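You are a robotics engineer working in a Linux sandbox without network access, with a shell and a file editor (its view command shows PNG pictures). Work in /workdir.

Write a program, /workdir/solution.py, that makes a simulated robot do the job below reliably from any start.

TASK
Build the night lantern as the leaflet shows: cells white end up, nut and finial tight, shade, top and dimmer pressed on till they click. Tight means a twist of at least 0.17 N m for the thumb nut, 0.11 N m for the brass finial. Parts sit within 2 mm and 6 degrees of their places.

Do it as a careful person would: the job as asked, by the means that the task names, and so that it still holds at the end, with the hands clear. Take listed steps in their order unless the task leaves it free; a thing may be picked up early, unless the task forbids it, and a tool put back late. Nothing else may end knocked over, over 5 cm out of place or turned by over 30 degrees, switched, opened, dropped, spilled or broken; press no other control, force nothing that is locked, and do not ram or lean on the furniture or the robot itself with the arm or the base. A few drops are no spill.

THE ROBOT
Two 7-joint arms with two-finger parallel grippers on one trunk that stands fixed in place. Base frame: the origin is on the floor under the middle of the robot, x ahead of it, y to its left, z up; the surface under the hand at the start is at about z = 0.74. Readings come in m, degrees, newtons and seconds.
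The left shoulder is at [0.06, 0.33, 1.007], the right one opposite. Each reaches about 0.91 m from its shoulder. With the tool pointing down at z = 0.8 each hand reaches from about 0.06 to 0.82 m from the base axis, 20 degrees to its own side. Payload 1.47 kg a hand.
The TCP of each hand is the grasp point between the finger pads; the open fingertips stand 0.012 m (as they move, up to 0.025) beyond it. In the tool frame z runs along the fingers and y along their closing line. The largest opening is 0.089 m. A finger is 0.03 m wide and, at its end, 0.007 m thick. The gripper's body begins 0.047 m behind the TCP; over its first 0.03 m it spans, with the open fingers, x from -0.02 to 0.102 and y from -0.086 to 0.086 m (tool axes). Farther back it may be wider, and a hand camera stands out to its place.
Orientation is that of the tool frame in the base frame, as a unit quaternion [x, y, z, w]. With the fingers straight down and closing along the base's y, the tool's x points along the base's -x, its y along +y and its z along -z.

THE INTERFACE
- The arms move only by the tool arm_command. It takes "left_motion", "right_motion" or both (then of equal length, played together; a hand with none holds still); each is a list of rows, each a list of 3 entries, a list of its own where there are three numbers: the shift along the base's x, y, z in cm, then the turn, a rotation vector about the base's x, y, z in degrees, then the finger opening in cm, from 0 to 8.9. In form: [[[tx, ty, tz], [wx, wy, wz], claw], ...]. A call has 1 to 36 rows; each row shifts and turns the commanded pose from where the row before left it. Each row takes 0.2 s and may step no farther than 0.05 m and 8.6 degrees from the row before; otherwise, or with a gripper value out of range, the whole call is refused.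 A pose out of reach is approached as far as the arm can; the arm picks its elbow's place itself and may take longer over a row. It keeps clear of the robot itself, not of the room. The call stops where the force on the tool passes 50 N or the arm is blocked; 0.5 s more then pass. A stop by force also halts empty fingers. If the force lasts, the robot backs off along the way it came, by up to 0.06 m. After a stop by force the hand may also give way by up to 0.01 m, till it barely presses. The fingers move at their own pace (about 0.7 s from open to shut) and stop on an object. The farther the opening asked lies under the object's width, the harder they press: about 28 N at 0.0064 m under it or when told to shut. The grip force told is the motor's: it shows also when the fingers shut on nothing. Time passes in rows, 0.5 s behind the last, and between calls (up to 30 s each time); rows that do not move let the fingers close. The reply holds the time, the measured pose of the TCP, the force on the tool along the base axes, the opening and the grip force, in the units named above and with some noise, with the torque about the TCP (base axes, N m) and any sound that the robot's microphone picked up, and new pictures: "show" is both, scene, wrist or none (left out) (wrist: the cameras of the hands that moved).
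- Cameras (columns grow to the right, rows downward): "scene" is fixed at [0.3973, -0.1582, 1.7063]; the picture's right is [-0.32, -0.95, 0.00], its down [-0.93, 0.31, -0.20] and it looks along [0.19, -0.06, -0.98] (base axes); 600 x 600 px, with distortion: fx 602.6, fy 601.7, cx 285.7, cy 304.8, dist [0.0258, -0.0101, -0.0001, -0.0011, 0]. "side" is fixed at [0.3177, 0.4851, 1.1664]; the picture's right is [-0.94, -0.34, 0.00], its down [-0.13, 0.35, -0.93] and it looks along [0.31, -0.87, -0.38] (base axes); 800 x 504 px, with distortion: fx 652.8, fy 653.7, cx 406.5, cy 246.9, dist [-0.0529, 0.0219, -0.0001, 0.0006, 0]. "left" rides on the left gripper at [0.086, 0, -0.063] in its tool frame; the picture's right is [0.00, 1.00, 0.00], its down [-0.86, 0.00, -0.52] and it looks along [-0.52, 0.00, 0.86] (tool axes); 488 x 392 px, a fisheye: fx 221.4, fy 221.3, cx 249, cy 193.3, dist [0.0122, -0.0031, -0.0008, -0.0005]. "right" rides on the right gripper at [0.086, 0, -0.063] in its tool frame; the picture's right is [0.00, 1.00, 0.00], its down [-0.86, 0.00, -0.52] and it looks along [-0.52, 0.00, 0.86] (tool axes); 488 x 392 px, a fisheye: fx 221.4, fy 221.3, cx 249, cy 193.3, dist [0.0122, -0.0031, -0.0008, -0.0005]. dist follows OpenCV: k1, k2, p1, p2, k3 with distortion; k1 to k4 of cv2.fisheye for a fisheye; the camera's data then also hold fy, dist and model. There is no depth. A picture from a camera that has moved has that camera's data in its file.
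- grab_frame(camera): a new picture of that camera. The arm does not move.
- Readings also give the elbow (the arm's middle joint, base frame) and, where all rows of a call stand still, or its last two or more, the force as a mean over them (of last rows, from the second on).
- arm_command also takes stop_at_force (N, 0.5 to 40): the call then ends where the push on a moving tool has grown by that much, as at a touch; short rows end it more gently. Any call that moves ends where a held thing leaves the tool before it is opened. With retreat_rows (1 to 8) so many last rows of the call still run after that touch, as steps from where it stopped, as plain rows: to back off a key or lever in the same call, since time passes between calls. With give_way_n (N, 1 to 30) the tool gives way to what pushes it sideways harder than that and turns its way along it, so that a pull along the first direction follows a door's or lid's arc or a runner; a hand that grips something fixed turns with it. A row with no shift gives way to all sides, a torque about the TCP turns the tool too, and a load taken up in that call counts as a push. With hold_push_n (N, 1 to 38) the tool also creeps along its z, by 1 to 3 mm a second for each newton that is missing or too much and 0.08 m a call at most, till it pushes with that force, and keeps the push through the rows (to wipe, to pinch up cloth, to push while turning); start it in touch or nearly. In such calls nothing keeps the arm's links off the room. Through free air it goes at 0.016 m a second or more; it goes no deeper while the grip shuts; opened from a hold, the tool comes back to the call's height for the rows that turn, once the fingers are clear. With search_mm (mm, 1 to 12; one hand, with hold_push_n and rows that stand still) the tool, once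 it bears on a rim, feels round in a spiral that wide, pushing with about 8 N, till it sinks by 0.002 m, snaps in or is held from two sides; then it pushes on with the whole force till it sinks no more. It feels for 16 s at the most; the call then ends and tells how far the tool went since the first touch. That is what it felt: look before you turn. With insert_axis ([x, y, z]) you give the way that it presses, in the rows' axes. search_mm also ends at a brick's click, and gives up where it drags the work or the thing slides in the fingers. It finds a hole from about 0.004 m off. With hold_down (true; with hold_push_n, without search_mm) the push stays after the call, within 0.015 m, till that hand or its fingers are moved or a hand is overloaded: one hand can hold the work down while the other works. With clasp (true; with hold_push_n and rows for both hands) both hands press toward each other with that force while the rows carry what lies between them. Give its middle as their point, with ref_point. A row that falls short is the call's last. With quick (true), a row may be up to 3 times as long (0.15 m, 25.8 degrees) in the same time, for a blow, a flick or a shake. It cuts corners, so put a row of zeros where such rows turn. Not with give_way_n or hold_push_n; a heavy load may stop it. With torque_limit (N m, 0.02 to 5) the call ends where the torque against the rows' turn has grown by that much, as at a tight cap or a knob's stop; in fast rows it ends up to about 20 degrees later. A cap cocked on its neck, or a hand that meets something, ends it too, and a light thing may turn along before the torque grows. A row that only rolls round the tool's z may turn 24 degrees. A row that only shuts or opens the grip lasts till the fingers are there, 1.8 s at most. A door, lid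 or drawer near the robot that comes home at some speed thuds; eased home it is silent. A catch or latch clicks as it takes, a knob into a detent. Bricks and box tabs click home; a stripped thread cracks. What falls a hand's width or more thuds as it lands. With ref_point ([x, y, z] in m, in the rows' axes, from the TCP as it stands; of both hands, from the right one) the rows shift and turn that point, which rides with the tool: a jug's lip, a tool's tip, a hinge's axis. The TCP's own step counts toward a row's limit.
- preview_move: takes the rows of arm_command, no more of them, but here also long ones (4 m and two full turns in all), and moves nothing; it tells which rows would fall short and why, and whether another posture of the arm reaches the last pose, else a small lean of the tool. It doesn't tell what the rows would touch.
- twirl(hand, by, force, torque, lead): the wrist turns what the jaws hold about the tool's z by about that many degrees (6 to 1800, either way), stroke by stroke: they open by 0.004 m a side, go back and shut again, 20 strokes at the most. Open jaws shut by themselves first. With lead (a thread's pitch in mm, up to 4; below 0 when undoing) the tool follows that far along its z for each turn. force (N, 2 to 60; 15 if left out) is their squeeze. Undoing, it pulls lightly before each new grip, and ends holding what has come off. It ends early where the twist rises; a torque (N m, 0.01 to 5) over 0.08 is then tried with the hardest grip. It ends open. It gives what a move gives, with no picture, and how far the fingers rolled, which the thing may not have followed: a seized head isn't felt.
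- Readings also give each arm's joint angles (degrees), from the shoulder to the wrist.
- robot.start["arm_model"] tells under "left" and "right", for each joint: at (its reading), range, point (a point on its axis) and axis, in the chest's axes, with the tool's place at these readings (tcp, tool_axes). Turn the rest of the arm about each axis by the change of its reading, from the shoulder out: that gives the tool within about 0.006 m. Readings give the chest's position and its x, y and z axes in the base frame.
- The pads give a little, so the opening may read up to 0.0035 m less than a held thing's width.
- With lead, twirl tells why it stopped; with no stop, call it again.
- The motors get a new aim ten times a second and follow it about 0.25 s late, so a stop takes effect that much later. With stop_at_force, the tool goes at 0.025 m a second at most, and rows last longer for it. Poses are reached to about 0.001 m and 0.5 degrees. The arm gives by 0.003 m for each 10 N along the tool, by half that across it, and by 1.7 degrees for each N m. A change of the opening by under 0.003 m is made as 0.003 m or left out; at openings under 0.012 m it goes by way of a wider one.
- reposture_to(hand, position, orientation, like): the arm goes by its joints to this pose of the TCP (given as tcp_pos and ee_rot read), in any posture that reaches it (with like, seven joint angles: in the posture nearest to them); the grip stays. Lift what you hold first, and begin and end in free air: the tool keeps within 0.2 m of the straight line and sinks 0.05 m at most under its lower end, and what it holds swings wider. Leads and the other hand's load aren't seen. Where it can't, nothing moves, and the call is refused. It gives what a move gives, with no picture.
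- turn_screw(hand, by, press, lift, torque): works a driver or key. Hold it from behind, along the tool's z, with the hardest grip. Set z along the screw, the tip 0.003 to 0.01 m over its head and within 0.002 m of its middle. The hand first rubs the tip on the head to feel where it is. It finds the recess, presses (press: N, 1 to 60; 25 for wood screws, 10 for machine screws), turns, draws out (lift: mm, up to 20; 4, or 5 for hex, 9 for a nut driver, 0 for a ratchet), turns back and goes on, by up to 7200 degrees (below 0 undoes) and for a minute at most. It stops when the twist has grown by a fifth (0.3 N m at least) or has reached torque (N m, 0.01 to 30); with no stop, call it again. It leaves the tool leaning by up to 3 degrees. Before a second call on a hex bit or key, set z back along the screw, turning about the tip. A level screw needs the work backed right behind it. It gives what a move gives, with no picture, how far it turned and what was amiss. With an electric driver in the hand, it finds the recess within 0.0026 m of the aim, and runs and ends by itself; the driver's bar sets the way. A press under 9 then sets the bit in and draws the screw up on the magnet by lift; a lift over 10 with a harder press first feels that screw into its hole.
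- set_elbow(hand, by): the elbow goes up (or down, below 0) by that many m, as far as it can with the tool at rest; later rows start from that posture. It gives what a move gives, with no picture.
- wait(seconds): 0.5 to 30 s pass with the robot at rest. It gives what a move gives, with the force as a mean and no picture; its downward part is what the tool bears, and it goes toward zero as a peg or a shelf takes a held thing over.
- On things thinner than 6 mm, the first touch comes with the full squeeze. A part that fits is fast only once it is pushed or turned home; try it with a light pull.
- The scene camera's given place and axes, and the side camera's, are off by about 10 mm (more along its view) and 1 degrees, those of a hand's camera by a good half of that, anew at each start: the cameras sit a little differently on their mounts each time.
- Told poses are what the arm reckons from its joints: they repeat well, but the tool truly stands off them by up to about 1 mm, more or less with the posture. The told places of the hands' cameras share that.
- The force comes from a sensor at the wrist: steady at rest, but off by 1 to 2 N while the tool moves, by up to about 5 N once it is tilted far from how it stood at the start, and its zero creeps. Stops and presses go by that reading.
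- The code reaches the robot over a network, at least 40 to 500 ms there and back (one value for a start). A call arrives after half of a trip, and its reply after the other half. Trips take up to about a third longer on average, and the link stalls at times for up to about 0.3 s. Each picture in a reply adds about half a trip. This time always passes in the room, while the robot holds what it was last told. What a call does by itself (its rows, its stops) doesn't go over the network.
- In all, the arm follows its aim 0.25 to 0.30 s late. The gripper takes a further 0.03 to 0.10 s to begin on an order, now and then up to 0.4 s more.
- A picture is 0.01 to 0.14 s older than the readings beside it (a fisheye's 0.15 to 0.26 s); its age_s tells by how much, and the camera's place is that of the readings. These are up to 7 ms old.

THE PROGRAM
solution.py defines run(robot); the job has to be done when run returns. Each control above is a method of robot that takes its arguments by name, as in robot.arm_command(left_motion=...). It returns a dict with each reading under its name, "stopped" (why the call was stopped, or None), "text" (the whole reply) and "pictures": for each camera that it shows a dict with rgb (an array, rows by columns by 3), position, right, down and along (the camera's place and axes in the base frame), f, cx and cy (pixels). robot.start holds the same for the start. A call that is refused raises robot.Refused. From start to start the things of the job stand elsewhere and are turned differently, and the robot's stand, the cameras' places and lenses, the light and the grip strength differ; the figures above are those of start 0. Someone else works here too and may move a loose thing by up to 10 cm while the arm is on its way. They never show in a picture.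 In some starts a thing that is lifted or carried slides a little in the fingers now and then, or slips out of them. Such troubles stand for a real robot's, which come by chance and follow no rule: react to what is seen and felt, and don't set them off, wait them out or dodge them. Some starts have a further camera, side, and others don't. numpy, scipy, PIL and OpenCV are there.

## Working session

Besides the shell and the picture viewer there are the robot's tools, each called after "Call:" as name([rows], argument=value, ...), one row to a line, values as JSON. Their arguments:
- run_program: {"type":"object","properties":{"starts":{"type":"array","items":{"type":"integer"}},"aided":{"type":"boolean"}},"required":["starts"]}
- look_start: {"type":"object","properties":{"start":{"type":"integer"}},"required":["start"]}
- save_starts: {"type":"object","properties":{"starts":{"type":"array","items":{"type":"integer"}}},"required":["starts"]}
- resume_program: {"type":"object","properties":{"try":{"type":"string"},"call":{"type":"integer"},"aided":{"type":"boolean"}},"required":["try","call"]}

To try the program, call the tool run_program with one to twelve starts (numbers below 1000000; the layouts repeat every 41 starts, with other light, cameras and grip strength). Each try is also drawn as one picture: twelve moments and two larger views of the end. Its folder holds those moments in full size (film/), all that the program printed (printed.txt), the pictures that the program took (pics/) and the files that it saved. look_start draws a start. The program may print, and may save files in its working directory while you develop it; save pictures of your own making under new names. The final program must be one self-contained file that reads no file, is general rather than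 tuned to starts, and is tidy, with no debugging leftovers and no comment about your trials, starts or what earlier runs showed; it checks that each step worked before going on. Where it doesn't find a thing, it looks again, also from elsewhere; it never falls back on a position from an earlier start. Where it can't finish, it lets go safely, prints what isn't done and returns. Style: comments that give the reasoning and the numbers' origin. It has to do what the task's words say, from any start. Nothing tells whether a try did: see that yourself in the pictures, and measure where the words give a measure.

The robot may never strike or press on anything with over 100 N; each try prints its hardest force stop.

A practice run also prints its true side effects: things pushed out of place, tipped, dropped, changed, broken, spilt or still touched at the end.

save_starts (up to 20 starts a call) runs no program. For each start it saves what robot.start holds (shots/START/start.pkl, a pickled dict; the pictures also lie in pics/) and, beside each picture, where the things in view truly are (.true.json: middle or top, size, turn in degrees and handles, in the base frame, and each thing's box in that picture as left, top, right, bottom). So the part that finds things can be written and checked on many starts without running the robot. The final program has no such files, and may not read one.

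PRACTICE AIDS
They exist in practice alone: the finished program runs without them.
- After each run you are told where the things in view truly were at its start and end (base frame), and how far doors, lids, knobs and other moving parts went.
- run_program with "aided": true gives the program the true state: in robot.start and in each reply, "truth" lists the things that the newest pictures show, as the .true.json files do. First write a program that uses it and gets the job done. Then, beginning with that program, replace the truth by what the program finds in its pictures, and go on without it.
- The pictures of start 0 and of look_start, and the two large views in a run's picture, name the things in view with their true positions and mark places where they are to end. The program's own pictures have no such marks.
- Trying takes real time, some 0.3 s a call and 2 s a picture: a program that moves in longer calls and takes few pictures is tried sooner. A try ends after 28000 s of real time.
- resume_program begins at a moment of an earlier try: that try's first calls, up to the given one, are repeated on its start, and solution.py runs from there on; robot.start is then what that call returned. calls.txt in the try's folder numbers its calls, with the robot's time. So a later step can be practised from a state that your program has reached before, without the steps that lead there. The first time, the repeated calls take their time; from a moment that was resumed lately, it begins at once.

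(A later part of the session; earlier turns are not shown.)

```bash
cd /workdir; cat src/h_arm.py src/i_motion.py
```

```text
OPEN = 0.089


def tool_axes(side, lean=0.0):
    """The tool pointing down with its camera at the bearing `side`; a lean raises the camera."""
    c, s = np.cos(np.radians(lean)), np.sin(np.radians(lean))
    x, z = heading(side) * c + UP * s, heading(side) * s - UP * c
    return np.c_[x, np.cross(z, x), z]


def box_skin(low, high, spacing):
    """Points on the faces of a box."""
    lines = [np.linspace(a, b, 2 + int((b - a) / spacing)) for a, b in zip(low, high)]
    points = np.stack(np.meshgrid(*lines), -1).reshape(-1, 3)
    return points[(np.isclose(points, low) | np.isclose(points, high)).any(1)]


_skins = {}


def hand_skin(opening):
    """Points all over the gripper, in the tool frame."""
    key = round(opening / MM)
    if key not in _skins:
        wide = max(0.055, opening / 2 + 0.042)  # the links: 86 mm as told when open
        body = [((-0.020, -wide, -0.085), (0.020, wide, -0.047)),
                ((-0.060, -0.052, -0.150), (0.040, 0.052, -0.085)),  # housing
                ((0.066, -0.018, -0.082), (0.102, 0.018, -0.047)),  # camera
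                ((0.020, -0.008, -0.120), (0.080, 0.008, -0.070))]  # its bracket
        _skins[key] = np.vstack([box_skin(*b, 5 * MM) for b in finger_boxes(opening)] + [box_skin(*b, 9 * MM) for b in body])
    return _skins[key]


class Kinematics:
    """An arm's joints, from the model that the robot tells."""

    def __init__(self, start, hand):
        model, chest = start["arm_model"][hand], np.array(start["chest position"])
        self.inward = 1 if hand == "right" else -1  # along y; the arms mirror each other
        self.at = np.array(model["at"])
        self.range = np.array(model["range"])
        self.points, self.axes = np.array(model["point"]) + chest, unit(np.array(model["axis"]))
        self.tcp, self.tool = np.array(model["tcp"]) + chest, np.array(model["tool_axes"]).T
        self.shoulder = self.points[0]

    def forward(self, joints):
        """The joints' points and axes, and the tool's position and axes."""
        rotation, shift = np.eye(3), np.zeros(3)
        points, axes = np.empty((7, 3)), np.empty((7, 3))
        for i, change in enumerate(np.radians(joints - self.at)):
            points[i], axes[i] = rotation @ self.points[i] + shift, rotation @ self.axes[i]
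            step = turn(axes[i] * change)
            rotation, shift = step @ rotation, step @ (shift - points[i]) + points[i]
        return points, axes, rotation @ self.tcp + shift, rotation @ self.tool

    def swivel(self, points):
        """Degrees that the elbow leans inward, about the line from shoulder to wrist."""
        line, elbow = unit(points[4] - points[0]), points[3] - points[0]
        up = unit(UP - line * line[2])
        return self.inward * np.degrees(np.arctan2(elbow @ np.cross(up, line), elbow @ up))

    def step(self, joints, position, rotation):
        """Jacobian and pose error at these joints."""
        points, axes, tcp, tool = self.forward(joints)
        jacobian = np.vstack([np.cross(axes, tcp - points).T, axes.T])
        return jacobian, np.r_[position - tcp, cv2.Rodrigues(rotation @ tool.T)[0].ravel()], points, axes

    def solve(self, position, rotation, swivel):
        """Joints for a pose with the elbow at `swivel`, or None."""
        if np.linalg.norm(position - 0.25 * rotation[:, 2] - self.shoulder) > 0.73:
            return None  # the wrist, 0.25 m behind the TCP, is beyond the stretched arm's 0.73 m
        toward = self.inward * bearing(position - self.points[0])
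        # A typical posture for a tool that points down, turned toward the place.
        joints = np.array([toward - 2.2 * swivel, -45, 2.2 * swivel, 90, swivel, 70, 0.0])
        if abs(swivel) < 60:
            joints[[0, 2]] = toward - np.sign(swivel) * 110, np.sign(swivel) * 110
        if rotation[2, 2] > -0.2:  # for a level tool the wrist is turned over, or it would hang 0.11 m under it
            joints[4:6] = 180, 55
        _, axes, _, tool = self.forward(joints)
        joints[6] = np.degrees(np.arctan2(np.cross(tool[:, 0], rotation[:, 0]) @ axes[6], tool[:, 0] @ rotation[:, 0]))
        for _ in range(25):
            jacobian, error, points, axes = self.step(joints, position, rotation)
            now = self.swivel(points)
            error = np.r_[error, np.radians(swivel - now)]
            if np.abs(error).max() < 1e-4:
                break
            row = np.zeros(7)
            for i in range(4):  # only the first four joints move elbow and wrist
                moved = points.copy()
                moved[i + 1:] += np.cross(axes[i], points[i + 1:] - points[i]) * 1e-4
                row[i] = np.radians(self.swivel(moved) - now) / 1e-4
            jacobian = np.vstack([jacobian, row])
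            change = np.linalg.solve(jacobian.T @ jacobian + 1e-5 * np.eye(7), jacobian.T @ error)
            joints = joints + np.degrees(change) * min(1, 0.5 / np.abs(change).max())
        else:
            return None
        # The shoulder gives the same elbow in two ways. Changing over takes a wide swing, so each arm keeps to one.
        if joints[1] > 0 if self.inward > 0 else abs(wrap(joints[2])) > 90:
            joints = joints * [1, -1, 1, 1, 1, 1, 1] + [180, 0, 180, 0, 0, 0, 0]
        return wrap(joints) if self.within(wrap(joints)) else None

    def within(self, joints, margin=10):
        # The elbow is straight at 21 degrees, and within 12 of that it hardly moves the hand;
        # folded beyond 162 the robot refuses the pose.
        return bool((joints > self.range[:, 0] + margin).all() and (joints < self.range[:, 1] - margin).all()
                    and 33 < joints[3] < 162)

    def follow(self, joints, position, rotation, count=8):
        """The postures along a straight move: the arm takes the least turn of its joints."""
        _, _, start, tool = self.forward(joints)
        swing, path = rotvec_of(rotation @ tool.T), []
        for s in np.linspace(0, 1, count + 1)[1:]:
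            for _ in range(3):
                jacobian, error, _, _ = self.step(joints, start + s * (position - start), turn(s * swing) @ tool)
                joints = joints + np.degrees(jacobian.T @ np.linalg.solve(jacobian @ jacobian.T + 1e-4 * np.eye(6), error))
            path.append(joints)
        return path

    def balls(self, joints):
        """Centres and radii of balls that cover the links, as pictures of the arm show them.

        The elbow's housing ends 0.135 m outward of its joint, the wrist's 0.125 m."""
        points, axes, tcp, tool = self.forward(joints)
        shoulder, elbow, wrist = points[0], points[3], points[4]
        out4, out6 = -self.inward * axes[3], -self.inward * axes[5]
        along = axes[4] * np.sign(axes[4] @ (wrist - elbow))
        flange = tcp - tool[:, 2] * 0.17
        chains = [(0.060, [shoulder, points[2]]),
                  (0.050, [elbow - 0.04 * out4, elbow + 0.09 * out4, wrist - 0.22 * along, wrist - 0.15 * along]),
                  (0.036, [wrist - 0.15 * along, wrist - 0.08 * along + 0.085 * out6, wrist + 0.09 * out6]),
                  (0.046, [wrist + 0.075 * out6, wrist - 0.01 * out6, tcp - tool[:, 2] * 0.255, flange])]
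        centres = [np.vstack([np.linspace(a, b, 4) for a, b in zip(c, c[1:])]) for _, c in chains]
        return np.vstack(centres), np.concatenate([np.full(len(c), r) for c, (r, _) in zip(centres, chains)])



class Trouble(Exception):
    """A step did not go as planned."""


class NoWay(Trouble):
    """The arm has no way to a pose; it has touched nothing."""


class Astray(Trouble):
    """A part is not where it was last seen or held."""


class Dropped(Astray):
    """A part has slipped out of the fingers."""


# Elbow leans to try: the right one inward, off the wall, and the left one outward, off the right arm.
SWIVELS = {"right": (50, 62, 38, 74, 26, 10), "left": (-15, -5, -26, -40)}
CARRY_MARGIN = 0.018  # room kept all round on the way from place to place


class Arm:
    """One arm: its readings, its moves, and the check that they touch nothing."""

    def __init__(self, robot, hand, room):
        self.robot, self.hand, self.room = robot, hand, room
        self.model = Kinematics(robot.start, hand)
        self.mount = np.zeros(6)
        self.other = None
        self.load = None  # what the fingers hold, as a thing in the tool frame
        self.load_width = 0.0
        self.asked = OPEN
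        self.retries = 0  # a step that is tried again is tried in another way
        self.read(robot.start)
        # The arm follows its aim in steps of 1 mm and half a degree. Moves are reckoned from
        # the aim, not from the reading, or these errors would add up.
        self.aim, self.aim_axes = self.position, self.axes

    def read(self, reply):
        def value(name):
            return np.array(reply[f"{self.hand}_{name}"], float)
        self.position, self.axes = value("tcp_pos"), Rotation.from_quat(value("ee_rot")).as_matrix()
        self.joints, self.force = value("joint angles"), value("contact_force")
        self.opening, self.twist = float(value("gripper_width")), float(value("moment")[2])

    def call(self, control, **arguments):
        try:
            reply = getattr(self.robot, control)(**arguments)
        except self.robot.Refused as refusal:
            raise NoWay(f"the {self.hand} arm refused a move: {refusal}")
        self.read(reply)
        heard = reply.get("heard") or ""
        self.room.clicks += heard.count("snap") - heard.count("pop")
        if self.load is not None and self.opening < self.load_width - 6 * MM:
            name, self.load = self.load.name, None
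            self.aim, self.aim_axes = self.position, self.axes
            raise Dropped(f"the {name} slipped out of the fingers")
        return reply

    @property
    def side(self):
        return bearing(self.axes[:, 0])

    def carried(self):
        """The load where it is in the room."""
        return Thing(self.load.name, self.position + self.axes @ self.load.position, self.axes @ self.load.rotation, self.load.shape)

    def take_as_load(self, thing):
        self.load = Thing(thing.name, (thing.position - self.position) @ self.axes, self.axes.T @ thing.rotation, thing.shape)
        self.load_width = self.opening

    def sides(self):
        """Bearings for the camera, those that need the least turn of the wrist first."""
        return sorted(range(0, 360, 15), key=lambda side: self.wrist_turn(side + 100 * self.retries))

    def wrist_turn(self, side):
        return abs((side - 147) % 360 - (self.side - 147) % 360)  # the wrist's stop lies near 147 degrees

    # Straight moves

    def rows(self, shift=np.zeros(3), swing=np.zeros(3), step=0.04, still=0, **options):
        """Shift (m) and turn (rad) in equal rows, then stand for `still` rows."""
        count = int(np.ceil(max(np.linalg.norm(shift) / step, np.linalg.norm(swing) / 0.14)))
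        rows = [[(shift * 100 / count).tolist(), np.degrees(swing / count).tolist(), self.asked * 100] for _ in range(count)]
        rows += [[[0, 0, 0], [0, 0, 0], self.asked * 100]] * max(still, 0 if rows else 1)
        for first in range(0, len(rows), 36):
            reply = self.call("arm_command", **{f"{self.hand}_motion": rows[first:first + 36]}, **options)
            if reply["stopped"]:
                break
        if not reply["stopped"] and not options.keys() & {"hold_push_n", "give_way_n"}:
            self.aim, self.aim_axes = self.aim + shift, turn(swing) @ self.aim_axes
            if np.linalg.norm(self.aim - self.position) > 2.5 * MM:  # a push before had left the true aim elsewhere
                self.aim = self.position
        elif "stop_at_force" in options and not swing.any():  # the aim stays on the line
            self.aim = self.aim + unit(shift) * (unit(shift) @ (self.position - self.aim))
        else:
            self.aim, self.aim_axes = self.position, self.axes
        return reply

    def move(self, position, axes=None, **options):
        swing = np.zeros(3) if axes is None else rotvec_of(axes @ self.aim_axes.T)
        return self.rows(position - self.aim, swing * (np.linalg.norm(swing) > 1e-6), **options)

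    def go(self, position, axes=None, **options):
        """A straight move through free air."""
        stopped = self.move(position, axes, **options)["stopped"]
        if stopped:
            raise Trouble(f"the {self.hand} arm was stopped: {stopped}")

    def roll(self, degrees, step=22.5, **options):
        """Turn about the tool's own z, clockwise as seen from behind; returns the reply and the turn made."""
        count, before = int(np.ceil(abs(degrees) / step)), self.axes
        row = [[0, 0, 0], (self.aim_axes[:, 2] * degrees / count).tolist(), self.asked * 100]
        reply = self.call("arm_command", **{f"{self.hand}_motion": [row] * count}, **options)
        self.aim, self.aim_axes = self.position, self.axes
        return reply, degrees / 2 + wrap(bearing(before.T @ self.axes[:, 0]) - degrees / 2)

    def grip(self, opening, **options):
        self.asked = float(np.clip(opening, 0, OPEN))
        return self.rows(**options)

    def spread(self, opening):
        """Open the empty fingers in the air, a step away from the wall if they need the room."""
        lack = self.room.wall + 0.01 - (hand_skin(opening) @ self.axes[1]).min() - self.position[1]
        if lack > 0:
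            self.go(self.aim + [0, lack + 2 * MM, 0])
        if opening != self.asked:
            self.grip(opening)

    def look(self):
        """A picture from the hand at rest; the still row outlasts the camera's delay."""
        return self.view_in(self.rows(show="wrist"))

    def view_in(self, reply):
        return View(reply["pictures"][self.hand], self.mount, (self.position, self.axes, self.opening))

    # Room to move

    def skin(self, opening):
        """Points on the hand and its load, and in their middle, so that no post is left to stand up inside them."""
        points = [hand_skin(opening), [0, 0, tip_reach(opening)]]
        return np.vstack(points if self.load is None else points + [self.load.position, self.load.placed(self.load.shape.skin)])

    def lack(self, skin):
        """How much higher these points have to be for travel."""
        return CARRY_MARGIN - min(self.room.headroom(skin, CARRY_MARGIN), skin[:, 2].min() - TABLE_Z - self.room.tallest)

    def above(self, position, axes, opening):
        """The lowest place straight above a pose from which the hand can travel."""
        return position + UP * max(0, self.lack(self.skin(opening) @ axes.T + position) + 2 * MM)

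    def spare(self, joints, opening, margin, without=()):
        """How much more than the margin the arm at these joints has to spare (m)."""
        _, _, position, axes = self.model.forward(joints)
        skin = self.skin(opening) @ axes.T + position
        centres, radii = self.model.balls(joints)
        links = max(margin, 0.02)  # the links' forms are known less well than the hand's
        gaps = [-self.lack(skin) if margin >= CARRY_MARGIN else self.room.headroom(skin, margin, without),
                self.room.headroom(centres - UP * radii[:, None], 0.05, without) - links,
                skin[:, 1].min() - self.room.wall - margin,
                (centres[:, 1] - radii).min() - self.room.wall - links]
        other = self.other
        others, sizes = other.model.balls(other.joints)
        others, sizes = np.vstack([others, other.position - other.axes[:, 2] * 0.06]), np.r_[sizes, 0.11]
        mine, radii = np.vstack([centres, position - axes[:, 2] * 0.06]), np.r_[radii, 0.11]
        apart = np.linalg.norm(mine[:, None] - others, axis=-1) - sizes - radii[:, None] - links
        if apart[-1, -1] < 0:  # the balls round the two hands meet; the hands need not
            apart[-1, -1] = KDTree(other.skin(other.opening)).query((skin - other.position) @ other.axes)[0].min() - 0.7 * margin
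        return min(*gaps, apart.min())

    def postures(self, position, axes):
        for swivel in SWIVELS[self.hand]:
            joints = self.model.solve(position, axes, swivel)
            if joints is not None:
                yield joints

    def posture(self, position, axes, margin=CARRY_MARGIN):
        """Joints for a pose with room to spare, or None."""
        return next((q for q in self.postures(position, axes) if self.spare(q, self.asked, margin) >= 0), None)

    def way_down(self, poses, opening, without=(), lift=0.0):
        """The first of the (position, axes) poses that the hand can sink to from above with the most room.

        Returns its number in the list, the place above it (by `lift` at least) and the joints there."""
        hand = [hand_skin(opening) @ axes.T + position for position, axes in poses]
        postures = {}
        for margin in (0.012, 0.008, 0.004):
            for i, (position, axes) in enumerate(poses):
                if self.room.headroom(hand[i], margin, without) < 0 or hand[i][:, 1].min() < self.room.wall + margin:
                    continue
                top = self.above(position + UP * lift, axes, opening)
                if i not in postures:
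                    postures[i] = [(q, self.model.follow(q, position, axes, count=4)[-1]) for q in self.postures(top, axes)]
                for high, low in postures[i]:
                    if self.model.within(low) and min(self.spare(q, opening, margin, without) for q in (high, low)) >= 0:
                        return i, top, high
        raise NoWay("the hand has no room to get down there")

    def roll_room(self, way, opening, without):
        """How far the hand can roll from here in one way (1 or -1), in degrees."""
        joints, degrees = self.joints, 0.0
        while degrees < 315:
            joints = self.model.follow(joints, self.position, self.axes @ about_z(way * (degrees + 22.5)), count=2)[-1]
            if not self.model.within(joints) or self.spare(joints, opening, 0.008, without) < 0:
                break
            degrees += 22.5
        return degrees

    def rise(self):
        """Straight up to the height for travel."""
        for _ in range(2):  # the first move after a push falls short
            top = self.above(self.aim, self.aim_axes, max(self.asked, self.opening))
            if top[2] > self.aim[2] + 2.5 * MM:
                self.go(top)

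    def route(self, goal):
        """Postures through which the arm gets to the goal by turning its joints evenly."""
        def spare(joints):
            return self.spare(joints, max(self.asked, self.opening), CARRY_MARGIN)

        def free(a, b):
            count = 2 + int(np.abs(b - a).max() / 3)
            least = min(0, spare(a), spare(b)) - 1 * MM  # a tight end may be left the way it lies
            way = np.linspace(a, b, count + 1)
            places = np.array([self.model.forward(q)[2] for q in way[::3]] + [self.model.forward(b)[2]])
            chord = np.linspace(places[0], places[-1], 20)
            # The robot refuses a way that swings 0.2 m wide or sinks 0.05 m under its lower end.
            if KDTree(chord).query(places)[0].max() > 0.19 or places[:, 2].min() < chord[:, 2].min() - 0.045:
                return False
            return all(spare(q) >= least for q in way[1:-1])

        if free(self.joints, goal):
            return [goal]
        ends = [self.model.forward(q)[2:] for q in (self.joints, goal)]
        random = np.random.default_rng(self.retries)
        from_here, to_goal = [], []
        for attempt in range(150):
            # Ways by one or two places in between, at first close to the direct one.
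            position, axes = ends[attempt % 2]
            spread = min(0.2, 0.03 + 0.003 * attempt)
            position = position + random.uniform(0, 0.6) * (ends[1 - attempt % 2][0] - position)
            position = position + random.uniform([-1, -0.4, 0], [0.4, 1, 1]) * [1, self.model.inward, 1] * spread
            via = self.posture(position, about_z(random.uniform(-600, 600) * spread) @ axes)
            if via is None:
                continue
            first, last = free(self.joints, via), free(via, goal)
            if first and last:
                return [via, goal]
            for a, b in [(via, q) for q in to_goal[-4:] if first] + [(q, via) for q in from_here[-4:] if last]:
                if free(a, b):
                    return [a, b, goal]
            from_here += [via] * first
            to_goal += [via] * last
        raise NoWay(f"no free way for the {self.hand} arm")

    def travel(self, position, axes, joints=None):
        """Go to a pose by the joints: rows would let the elbow drift toward the wall."""
        joints = self.posture(position, axes) if joints is None else joints
        if joints is None:
            raise NoWay(f"the {self.hand} hand has no room at {position.round(3)}")
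        route = self.route(joints)
        poses = [self.model.forward(q)[2:] for q in route[:-1]] + [(position, axes)]
        for q, (place, tool) in zip(route, poses):
            reply = self.call("reposture_to", hand=self.hand, position=place.tolist(),
                              orientation=Rotation.from_matrix(tool).as_quat().tolist(), like=q.tolist())
            self.aim, self.aim_axes = (self.position, self.axes) if reply["stopped"] else (place, tool)
            if reply["stopped"]:
                raise Trouble(f"the {self.hand} arm was stopped: {reply['stopped']}")
```

```bash
cd /workdir; cat src/j_survey.py src/k_handle.py src/k_helper.py
```

```text
CAMERA = np.array([0.086, 0.0, -0.063])  # the hand camera in the tool frame, as told
PLAIN_FOOT = Shape(SHAPES["foot"].solids[0])  # without pin and sockets, while its turn is unknown
SEEN = 0.15  # edge contrast of a part that is there: a good fit gives 0.25 to 0.55, bare mat about 0


class Scout:
    """Takes the right hand's camera round the table and keeps the room's map up to date."""

    def __init__(self, arm, first_views):
        self.arm, self.room = arm, arm.room
        self.first_views = first_views
        self.lantern = []  # the foot and what has been put on it
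        self.search = None  # the last tour's colour maps
        self.measured = None  # where the foot stood when its turn was last measured
        self.fallen = set()  # the names of parts that have slipped out of the fingers
        self.room.chart(first_views, doubt=0.015)

    @property
    def foot(self):
        return self.lantern[0]

    @property
    def loose(self):
        return [t for t in self.room.things if t not in self.lantern]

    @property
    def occluders(self):
        return self.room.things + ([self.arm.carried()] if self.arm.load else [])

    def view_from(self, eye, sides, lean=0.0):
        """A picture from `eye` or, where the arm has no room there, from higher up and nearer to the middle."""
        arm = self.arm
        for retreat in np.arange(0, 0.2, 0.015):
            for side in sides:
                axes = tool_axes(side, lean)
                position = eye + retreat * (unit((self.room.middle - eye) * [1, 1, 0]) + UP * 0.6) - axes @ CAMERA
                top = arm.above(position, axes, max(arm.asked, arm.opening))
                joints = arm.posture(top, axes) if top[2] - position[2] < self.room.tallest else None
                if joints is not None:
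                    try:
                        arm.travel(top, axes, joints)
                        return arm.look()
                    except NoWay:
                        continue
        raise NoWay(f"the camera cannot get near {eye.round(2)}")

    def overhead(self, point, side):
        """A picture from straight above: there an error in height does not shift what is seen."""
        return self.view_from(point + UP * 0.115, side + np.array([0, 45, -45, 90, -90, 180]))

    def tour(self, spread):
        """Pictures from all round the kit, looking inward: each spot shows in three or more."""
        middle, views = self.room.middle, []
        self.arm.spread(OPEN)  # shut fingers would hide the middle of each picture
        for side in sorted((180, 225, 270, 315, 0, 45, 90, 118), key=lambda s: (s - 147) % 360, reverse=0 < self.arm.side < 147):
            way = heading(side) / np.abs(heading(side)).max() ** 0.5
            try:
                views.append(self.view_from(middle + way * [0.15, 0.21, 0] * spread + UP * 0.25, [side], lean=15))
            except NoWay:
                continue
            if not self.lantern:  # the first map grows as the hand goes
                self.room.chart(self.first_views + views, doubt=0.015)
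        return views

    def survey(self, names, spread=1.0):
        """Find the lantern and the named loose parts."""
        room, views, first = self.room, self.tour(spread), self.measured is None
        search = Search(room, views)
        marks = [thing for name in ("foot", "barrel", "filter") for thing, _ in search.peaks(name, 1)]
        if not marks or marks[0].name != "foot":
            raise Astray("the foot is not to be seen")
        foot = marks[0]
        foot.shape = PLAIN_FOOT
        if first:
            for slack in (0.02, 0.008, 0):  # the camera's told place is off by up to 15 mm
                calibrate(views, marks, slack)
        snap(foot, views, slides(8 * MM))
        refine(foot, views)
        self.lantern = self.lantern or [Thing("foot", foot.position)]
        self.shift_lantern(foot.position, self.foot.rotation)
        room.chart(views)
        self.search = Search(room, views)
        # From afar, a part that has fallen upside down would pass for a standing one.
        parts = [p for p in self.search.parts(names, self.lantern) if p.name not in self.fallen
                 or any(t.name == p.name and t.tilt < 5 and np.linalg.norm(t.position - p.position) < 5 * MM for t in self.loose)]
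        room.explain(self.lantern + parts)
        if room.foreign is None and len(parts) == len(names):
            room.foreign = room.heights(6 * MM, without=room.things + room.unsure) > 0
        if first or np.linalg.norm(foot.position - self.measured) > 3 * MM:
            self.measure_foot(views, fit_camera=first)

    def examine(self, name, spot, axis):
        """Look at a spot from three sides; returns the merit of the part's best fit there, and that fit.

        The hand stays back from the spot, on the robot's side, or its shadow would fall on it."""
        away = bearing(spot - self.arm.model.shoulder)
        self.arm.spread(OPEN)
        views = [self.view_from(spot - heading(side) * 0.06 + UP * 0.17, side + np.array([0, 25, -25]), lean=25)
                 for side in sorted(away + np.array([-100, 0, 100]), key=self.arm.wrist_turn)]
        merit, part = best_rest(name, spot, views, self.room.things, axis)
        note("examine", name, part.middle / MM, part.tilt, bearing(part.axis), merit)
        return merit, part

    def hunt(self, name, spots, axis=np.zeros(3)):
        """Find a part that the tour did not show standing, or that was let go with its axis at a slant."""
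        fits = []
        for spot in spots:
            try:
                fits.append(self.examine(name, spot, axis))
            except NoWay:
                continue
            if fits[-1][0] > 0.2:  # the part scores 0.16 to 0.4, other things up to 0.11
                break
        merit, part = max(fits, key=lambda fit: fit[0], default=(0, None))
        if merit < max(0.09, 0.14 - 0.01 * self.arm.retries):
            raise Astray(f"the {name} is not to be seen")
        self.room.explain(self.room.things + [part])
        return part

    def shift_lantern(self, position, rotation):
        """Take the foot to be at this pose, with all that is on it."""
        was = self.foot.copy()
        for part in self.lantern:
            part.position = position + rotation @ was.local(part.position)
            part.rotation = rotation @ was.rotation.T @ part.rotation

    def measure_foot(self, views=(), fit_camera=False):
        """Find how the foot is turned. Looks from three sides also pin down the camera's mount."""
        foot = Thing("foot", self.foot.position, shape=PLAIN_FOOT)
        above = foot.position + UP * max(t.position[2] + t.shape.height - TABLE_Z - 0.04 for t in self.lantern)
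        close = [self.overhead(above, side) for side in sorted((210, 330, 90), key=self.arm.wrist_turn)]
        views, on_axis = list(views) + close, [t for t in self.lantern[1:] if t.name not in ("cell", "dimmer")]
        snap(foot, views, slides(3 * MM), self.lantern[1:])
        refine(foot, views, ON_TABLE, self.lantern[1:])
        contrasts = [outline.contrast(disc_of(3)).max() for outline in outlines_of(foot, close, self.lantern[1:])]
        note("foot seen", contrasts)
        if min(contrasts, default=0) < SEEN:
            raise Astray("the foot is not where it was")
        # The sockets tell the turn but for a third of a circle, and the pin tells which third.
        marks = [("pin", PIN * MM + UP * 0.016)] + [("socket", at * MM + UP * 0.0352) for at in SOCKETS]
        marks += [(t.name, self.foot.local(t.position)) for t in self.lantern[1:] if t not in on_axis]

        def match(degrees):
            turned = (Thing(name, foot.position + about_z(degrees) @ at) for name, at in marks)
            return sum(outline.contrast(disc_of(1.5)).max() / (3 if mark.name in ("socket", "cell") else 1)
                       for mark in turned for outline in outlines_of(mark, close, on_axis))
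        foot = Thing("foot", foot.position, about_z(max(range(0, 360, 2), key=match)))
        for _ in range(3 * fit_camera):
            calibrate(views, [foot] + self.loose)
        refine(foot, views, ON_TABLE_TURNING, self.lantern[1:])
        note("foot", foot.position / MM, bearing(foot.rotation[:, 0]))
        self.shift_lantern(foot.position, foot.rotation)
        self.measured = foot.position

    def sight(self, thing, side, point=None):
        """Measure a thing's place anew from above it; returns the picture."""
        point = np.r_[thing.middle[:2], thing.placed(thing.shape.skin)[:, 2].max()] if point is None else point
        for other_side in (side, side + 100):  # from one side the hand's shadow may drown it
            view, trial = self.overhead(point, other_side), thing.copy()
            others = [t for t in self.occluders if t is not thing]
            snap(trial, [view], slides(5 * MM), others)
            contrast = refine(trial, [view], ON_TABLE_TURNING, others)
            note("sight", thing.name, (trial.position - thing.position)[:2] / MM, contrast)
            if contrast > SEEN:
                if thing is self.foot:
                    self.shift_lantern(trial.position, trial.rotation)
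                thing.position, thing.rotation = trial.position, trial.rotation
                return view
        raise Astray(f"the {thing.name} is not where it was")

    def easy(self, places):
        """Where the upright hand can work turned any way, and the left one can hold the top (from the arms' models)."""
        right, left = (np.linalg.norm((places - arm.model.shoulder)[..., :2], axis=-1) for arm in (self.arm, self.arm.other))
        return (right > 0.32) & (right < 0.645) & (left < 0.88) & (places[..., 1] > self.room.wall + 0.135)

    def free_spots(self, radius, near):
        """Bare places in easy reach for a thing of this radius: the nearest ones with a finger's room round them."""
        room = self.room
        bare = cv2.distanceTransform(np.uint8(room.heights(0) == 0), cv2.DIST_L2, 5) * room.CELL - radius
        grid = room.grid()
        usable = self.easy(grid) & (bare > 0.01) & (grid[..., 0] > room.front + radius + 0.03)
        spots, costs = grid[usable], (np.linalg.norm(grid - near, axis=-1) + 10 * np.maximum(0, 0.03 - bare))[usable]
        while len(spots):
            best = spots[np.argmin(costs)]
            yield best
            apart = np.linalg.norm(spots - best, axis=1) > 0.03
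            spots, costs = spots[apart], costs[apart]

    def is_bare(self, spot, radius, side):
        """Look whether nothing has been put on a spot."""
        view = self.overhead(spot + UP * 0.04, side)
        points = spot + disc_of(radius / (2 * MM)) * 2 * MM @ np.eye(3)[:2]
        for shift in np.vstack([np.zeros(3), np.eye(3), -np.eye(3)]) * 0.015:  # the load may have slid by that much
            points = points[view.shows(points + shift, self.occluders)]
        coloured = (view.sample(view.tints, view.pixels(points)).max(1) > 0.6).sum() if len(points) else 0
        note("bare", len(points), coloured)
        return coloured < 15  # a cell's end covers 40 of these points


FINGER_ROOM = 0.012  # the fingers open this much wider than the part that they go round
RELEASE = 0.008  # and this much to let go of it


class Handler:
    """Picks parts up, watches them in the fingers and sets them down."""

    def __init__(self, arm, scout):
        self.arm, self.scout, self.room = arm, scout, arm.room

    @staticmethod
    def grasp(thing, side, lean=0.0, offset=0.0):
        """The tool's pose that has the part's axis 4 mm behind the fingertips and `offset` along the tool's x."""
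        fit, axes = FITS[thing.name], tool_axes(side, lean)
        point, (sine, cosine) = thing.placed(UP * (fit.tips + 0.004)), np.abs(axes[2, [0, 2]])
        room = point[2] - TABLE_Z - 0.002 - 0.004 * cosine  # the fingers stay 2 mm off the table
        if lean:  # they take a low part near their low corner
            offset = -np.sign(lean) * np.clip(0.015 - room / sine, 0, 0.011)
        lift = max(0, (0.015 - abs(offset)) * sine - room)
        return point + UP * lift - axes @ [offset, 0, tip_reach(fit.width) - 0.004], axes

    @staticmethod
    def opening_for(thing):
        return FINGER_ROOM + (2 * thing.shape.radius if thing.tilt > 5 else FITS[thing.name].width)

    def has_room(self, thing):
        """Whether the upright hand would fit round a standing part."""
        skin, poses = hand_skin(self.opening_for(thing)), (self.grasp(thing, side) for side in range(0, 360, 30))
        return any(self.room.headroom(skin @ axes.T + position, 0.012) >= 0 for position, axes in poses)

    def plan_grasp(self, thing, leans, offset):
        for lean in leans:
            sides = self.arm.sides()
            if 5 < thing.tilt < 175:  # across its axis, and so that leaning the other way raises it
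                sides = [bearing(thing.axis) + 180 * (lean > 0)]
            poses = [self.grasp(thing, side, lean, offset) for side in sides]
            try:
                i, top, joints = self.arm.way_down(poses, self.opening_for(thing), [thing], self.room.tallest + CARRY_MARGIN + 2 * MM)
                return sides[i], lean, top, joints
            except NoWay:
                continue
        raise NoWay(f"the hand cannot get at the {thing.name}")

    def pick(self, thing, leans=(0,), offset=0.0):
        arm = self.arm
        side, lean, _, _ = self.plan_grasp(thing, leans, offset)
        arm.spread(self.opening_for(thing))
        self.scout.sight(thing, side)
        side, lean, top, joints = self.plan_grasp(thing, leans, offset)
        position, axes = self.grasp(thing, side, lean, offset)
        arm.travel(top, axes, joints)
        self.take(thing, position)
        arm.rise()

    def take(self, thing, position):
        """Sink to a position with the fingers round the thing, and close them."""
        arm = self.arm
        if arm.move(position, stop_at_force=4)["stopped"]:
            if arm.force[1] > 2:  # a push from the wall's side
                self.room.nearer += 4 * MM
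            raise Astray(f"the fingers met something at the {thing.name}")
        self.close_on(thing)

    def close_on(self, thing):
        arm = self.arm
        arm.grip(0)
        note("grip", thing.name, round(arm.side), round(angle_between(arm.axes[:, 2], -UP) / 5) * 5, arm.opening / MM)
        if not FITS[thing.name].width - 4 * MM < arm.opening < 2 * thing.shape.radius + 2 * MM:  # the pads give by up to 3.5 mm
            raise Astray(f"the fingers did not close on the {thing.name}")
        # They have pushed it to their middle.
        thing.position = thing.position - arm.axes[:, 1] * ((thing.position - arm.position) @ arm.axes[:, 1])
        self.room.things = [t for t in self.room.things if t is not thing]
        arm.take_as_load(thing)

    def check_load(self):
        """Look whether the load is held as it should be, and take a slide along the fingers into its pose."""
        arm, view = self.arm, self.arm.look()
        slide, contrast = shift_along(arm.carried(), view, arm.axes[:, 2], self.room.things)
        if abs(slide) > 1.5 * MM:  # the fit's own scatter
            arm.load.position[2] += slide
        return contrast > 0.07  # the black dimmer gives 0.12 and more, a part that is held askew 0.03

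    def let_go(self):
        """Open the fingers and return the part where it was held."""
        arm = self.arm
        if arm.force[2] > 2:  # or the hand would spring down
            arm.rows(still=5, hold_push_n=1)
        thing, arm.load = arm.carried(), None
        arm.grip(arm.load_width + RELEASE)
        arm.aim, arm.aim_axes = arm.position, arm.axes
        self.room.things.append(thing)
        return thing

    def set_down(self, near):
        """Put the load on a bare spot in easy reach, as upright as the hand can lean."""
        arm, scout = self.arm, self.scout
        radius, axis = arm.load.shape.radius, arm.load.axis
        upright = np.degrees(np.arctan2(axis[0], -axis[2]))  # the lean at which it would stand
        leans = [lean for lean in np.linspace(upright, 0, 1 + int(abs(upright) / 8)) if -41 < lean < 66]
        spots = (spot for spot in scout.free_spots(radius, near) if self.has_room(Thing(arm.load.name, spot)))
        for lean, spot in product(leans, islice(spots, 10)):
            try:
                (_, axes), _, _ = self.plan_set_down(spot, lean)
                if scout.is_bare(spot, radius + 0.01, bearing(axes[:, 0])):
                    seen = self.check_load()
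                    (position, axes), top, joints = self.plan_set_down(spot, lean)
                    arm.travel(top, axes, joints)
                    break
            except NoWay:
                continue
        else:
            raise NoWay(f"no place to set the {arm.load.name} down")
        if not arm.move(position + UP * 0.004, stop_at_force=3)["stopped"]:
            arm.move(position - UP * 0.016, step=1.5 * MM, stop_at_force=3)
        thing = self.let_go()
        fall = thing.position[2] - TABLE_Z
        note("set down", thing.name, lean, thing.tilt, fall / MM)
        settled = thing.name == "foot" or seen and thing.name not in scout.fallen and thing.tilt < 5 and fall < 5 * MM
        if settled:
            thing.position[2], thing.rotation = TABLE_Z, about_z(bearing(thing.rotation[:, 0]))
        if thing.name == "foot":
            scout.lantern = [thing]
        arm.rise()
        if thing.name == "foot":
            scout.measure_foot()
        if settled:
            return thing
        self.room.things.remove(thing)
        return scout.hunt(thing.name, [np.r_[thing.middle[:2], TABLE_Z]], thing.axis)

    def plan_set_down(self, spot, lean):
        """The pose in which the load, or a leaning finger first, is about to touch the table, and the way to it."""
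        arm, axes = self.arm, tool_axes(0, lean)
        lowest = (arm.skin(arm.load_width) @ axes[2]).min()
        if (arm.load.placed(arm.load.shape.skin) @ axes[2]).min() - lowest > 0.018:
            raise NoWay("it would fall too far")
        poses = []
        for side in arm.sides():
            axes = tool_axes(side, lean)
            poses.append((np.r_[(spot - axes @ arm.load.middle)[:2], TABLE_Z + MM - lowest], axes))
        i, top, joints = arm.way_down(poses, arm.load_width + RELEASE)
        return poses[i], top, joints

    def bring_closer(self, thing):
        """Move a part that the upright hand cannot take or work on, leaning the hand as little as will do."""
        self.pick(thing, leans=(0, 15, -15, 25, -25, 35, -35, 50))
        return self.set_down(thing.position)

    def stand_up(self, thing):
        """Take a fallen part with the hand leaning one way, and put it down leaning the other."""
        self.pick(thing, leans=(-35, 60, -25, 50, -15, 35, 0, 15))
        return self.set_down(thing.position)


PARK = np.array([0.42, 0.42, 1.10])  # the left hand's place, out of the right arm's way


class Helper:
    """The left hand. The top turns in its snap fit at 0.06 N m, so it has to be held while the finial goes on."""

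    def __init__(self, arm):
        self.arm, self.room = arm, arm.room
        self.standby = None  # where it came in from, for as long as it is at the lantern

    def plan(self, top):
        """The grip on the top's rim, and the place and joints from which a straight way leads there.

        The hand is nearly level with its camera down, so that all of it stays under the right one."""
        arm, rim = self.arm, top.placed(UP * 0.005)  # the pads then end 9 mm under the right hand's fingertips
        toward = bearing(arm.model.shoulder - rim)
        lantern = [t for t in self.room.things + self.room.unsure if gap(t, top) < 0]
        for degrees in (-30, -15, -45, 15, -60, 30):  # straight on, the wrist would be at its stop
            axes = tool_axes(toward + degrees, -80)
            position = rim - axes[:, 2] * (tip_reach(FITS["top"].width) - 0.008)
            standby = arm.above(position - axes[:, 2] * 0.08, axes, arm.asked)
            for joints in arm.postures(standby, axes):
                way = arm.model.follow(joints, position, axes, count=4)
                if (arm.spare(joints, arm.asked, CARRY_MARGIN) >= 0
                        and all(arm.model.within(q) and arm.spare(q, arm.asked, 0.008, lantern) >= 0 for q in way)):
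                    return position, axes, standby, joints
        raise NoWay("the left hand cannot get at the top")

    def hold(self, top):
        arm, width = self.arm, FITS["top"].width
        arm.spread(width + FINGER_ROOM)
        position, axes, standby, joints = self.plan(top)
        arm.travel(standby, axes, joints)
        self.standby = standby
        if arm.move(position, stop_at_force=5)["stopped"]:
            raise Astray("the left hand met something at the top")
        note("left at", arm.position / MM, arm.force, arm.joints)
        arm.grip(0, still=10, give_way_n=1.5)  # it centres itself by feel: 4 N would tip the lantern
        note("left holds", (arm.position - position) / MM, rotvec_of(arm.axes @ axes.T) * 57.3, arm.force, arm.opening / MM)
        if abs(arm.opening - width) > 3 * MM:
            raise Astray("the left hand did not close on the top")

    def leave(self):
        arm = self.arm
        if self.standby is not None:
            arm.grip(FITS["top"].width + FINGER_ROOM)
            arm.go(self.standby)
            self.standby = None
        if np.linalg.norm(arm.position - PARK) > 0.01:
            arm.travel(PARK, tool_axes(0))
```

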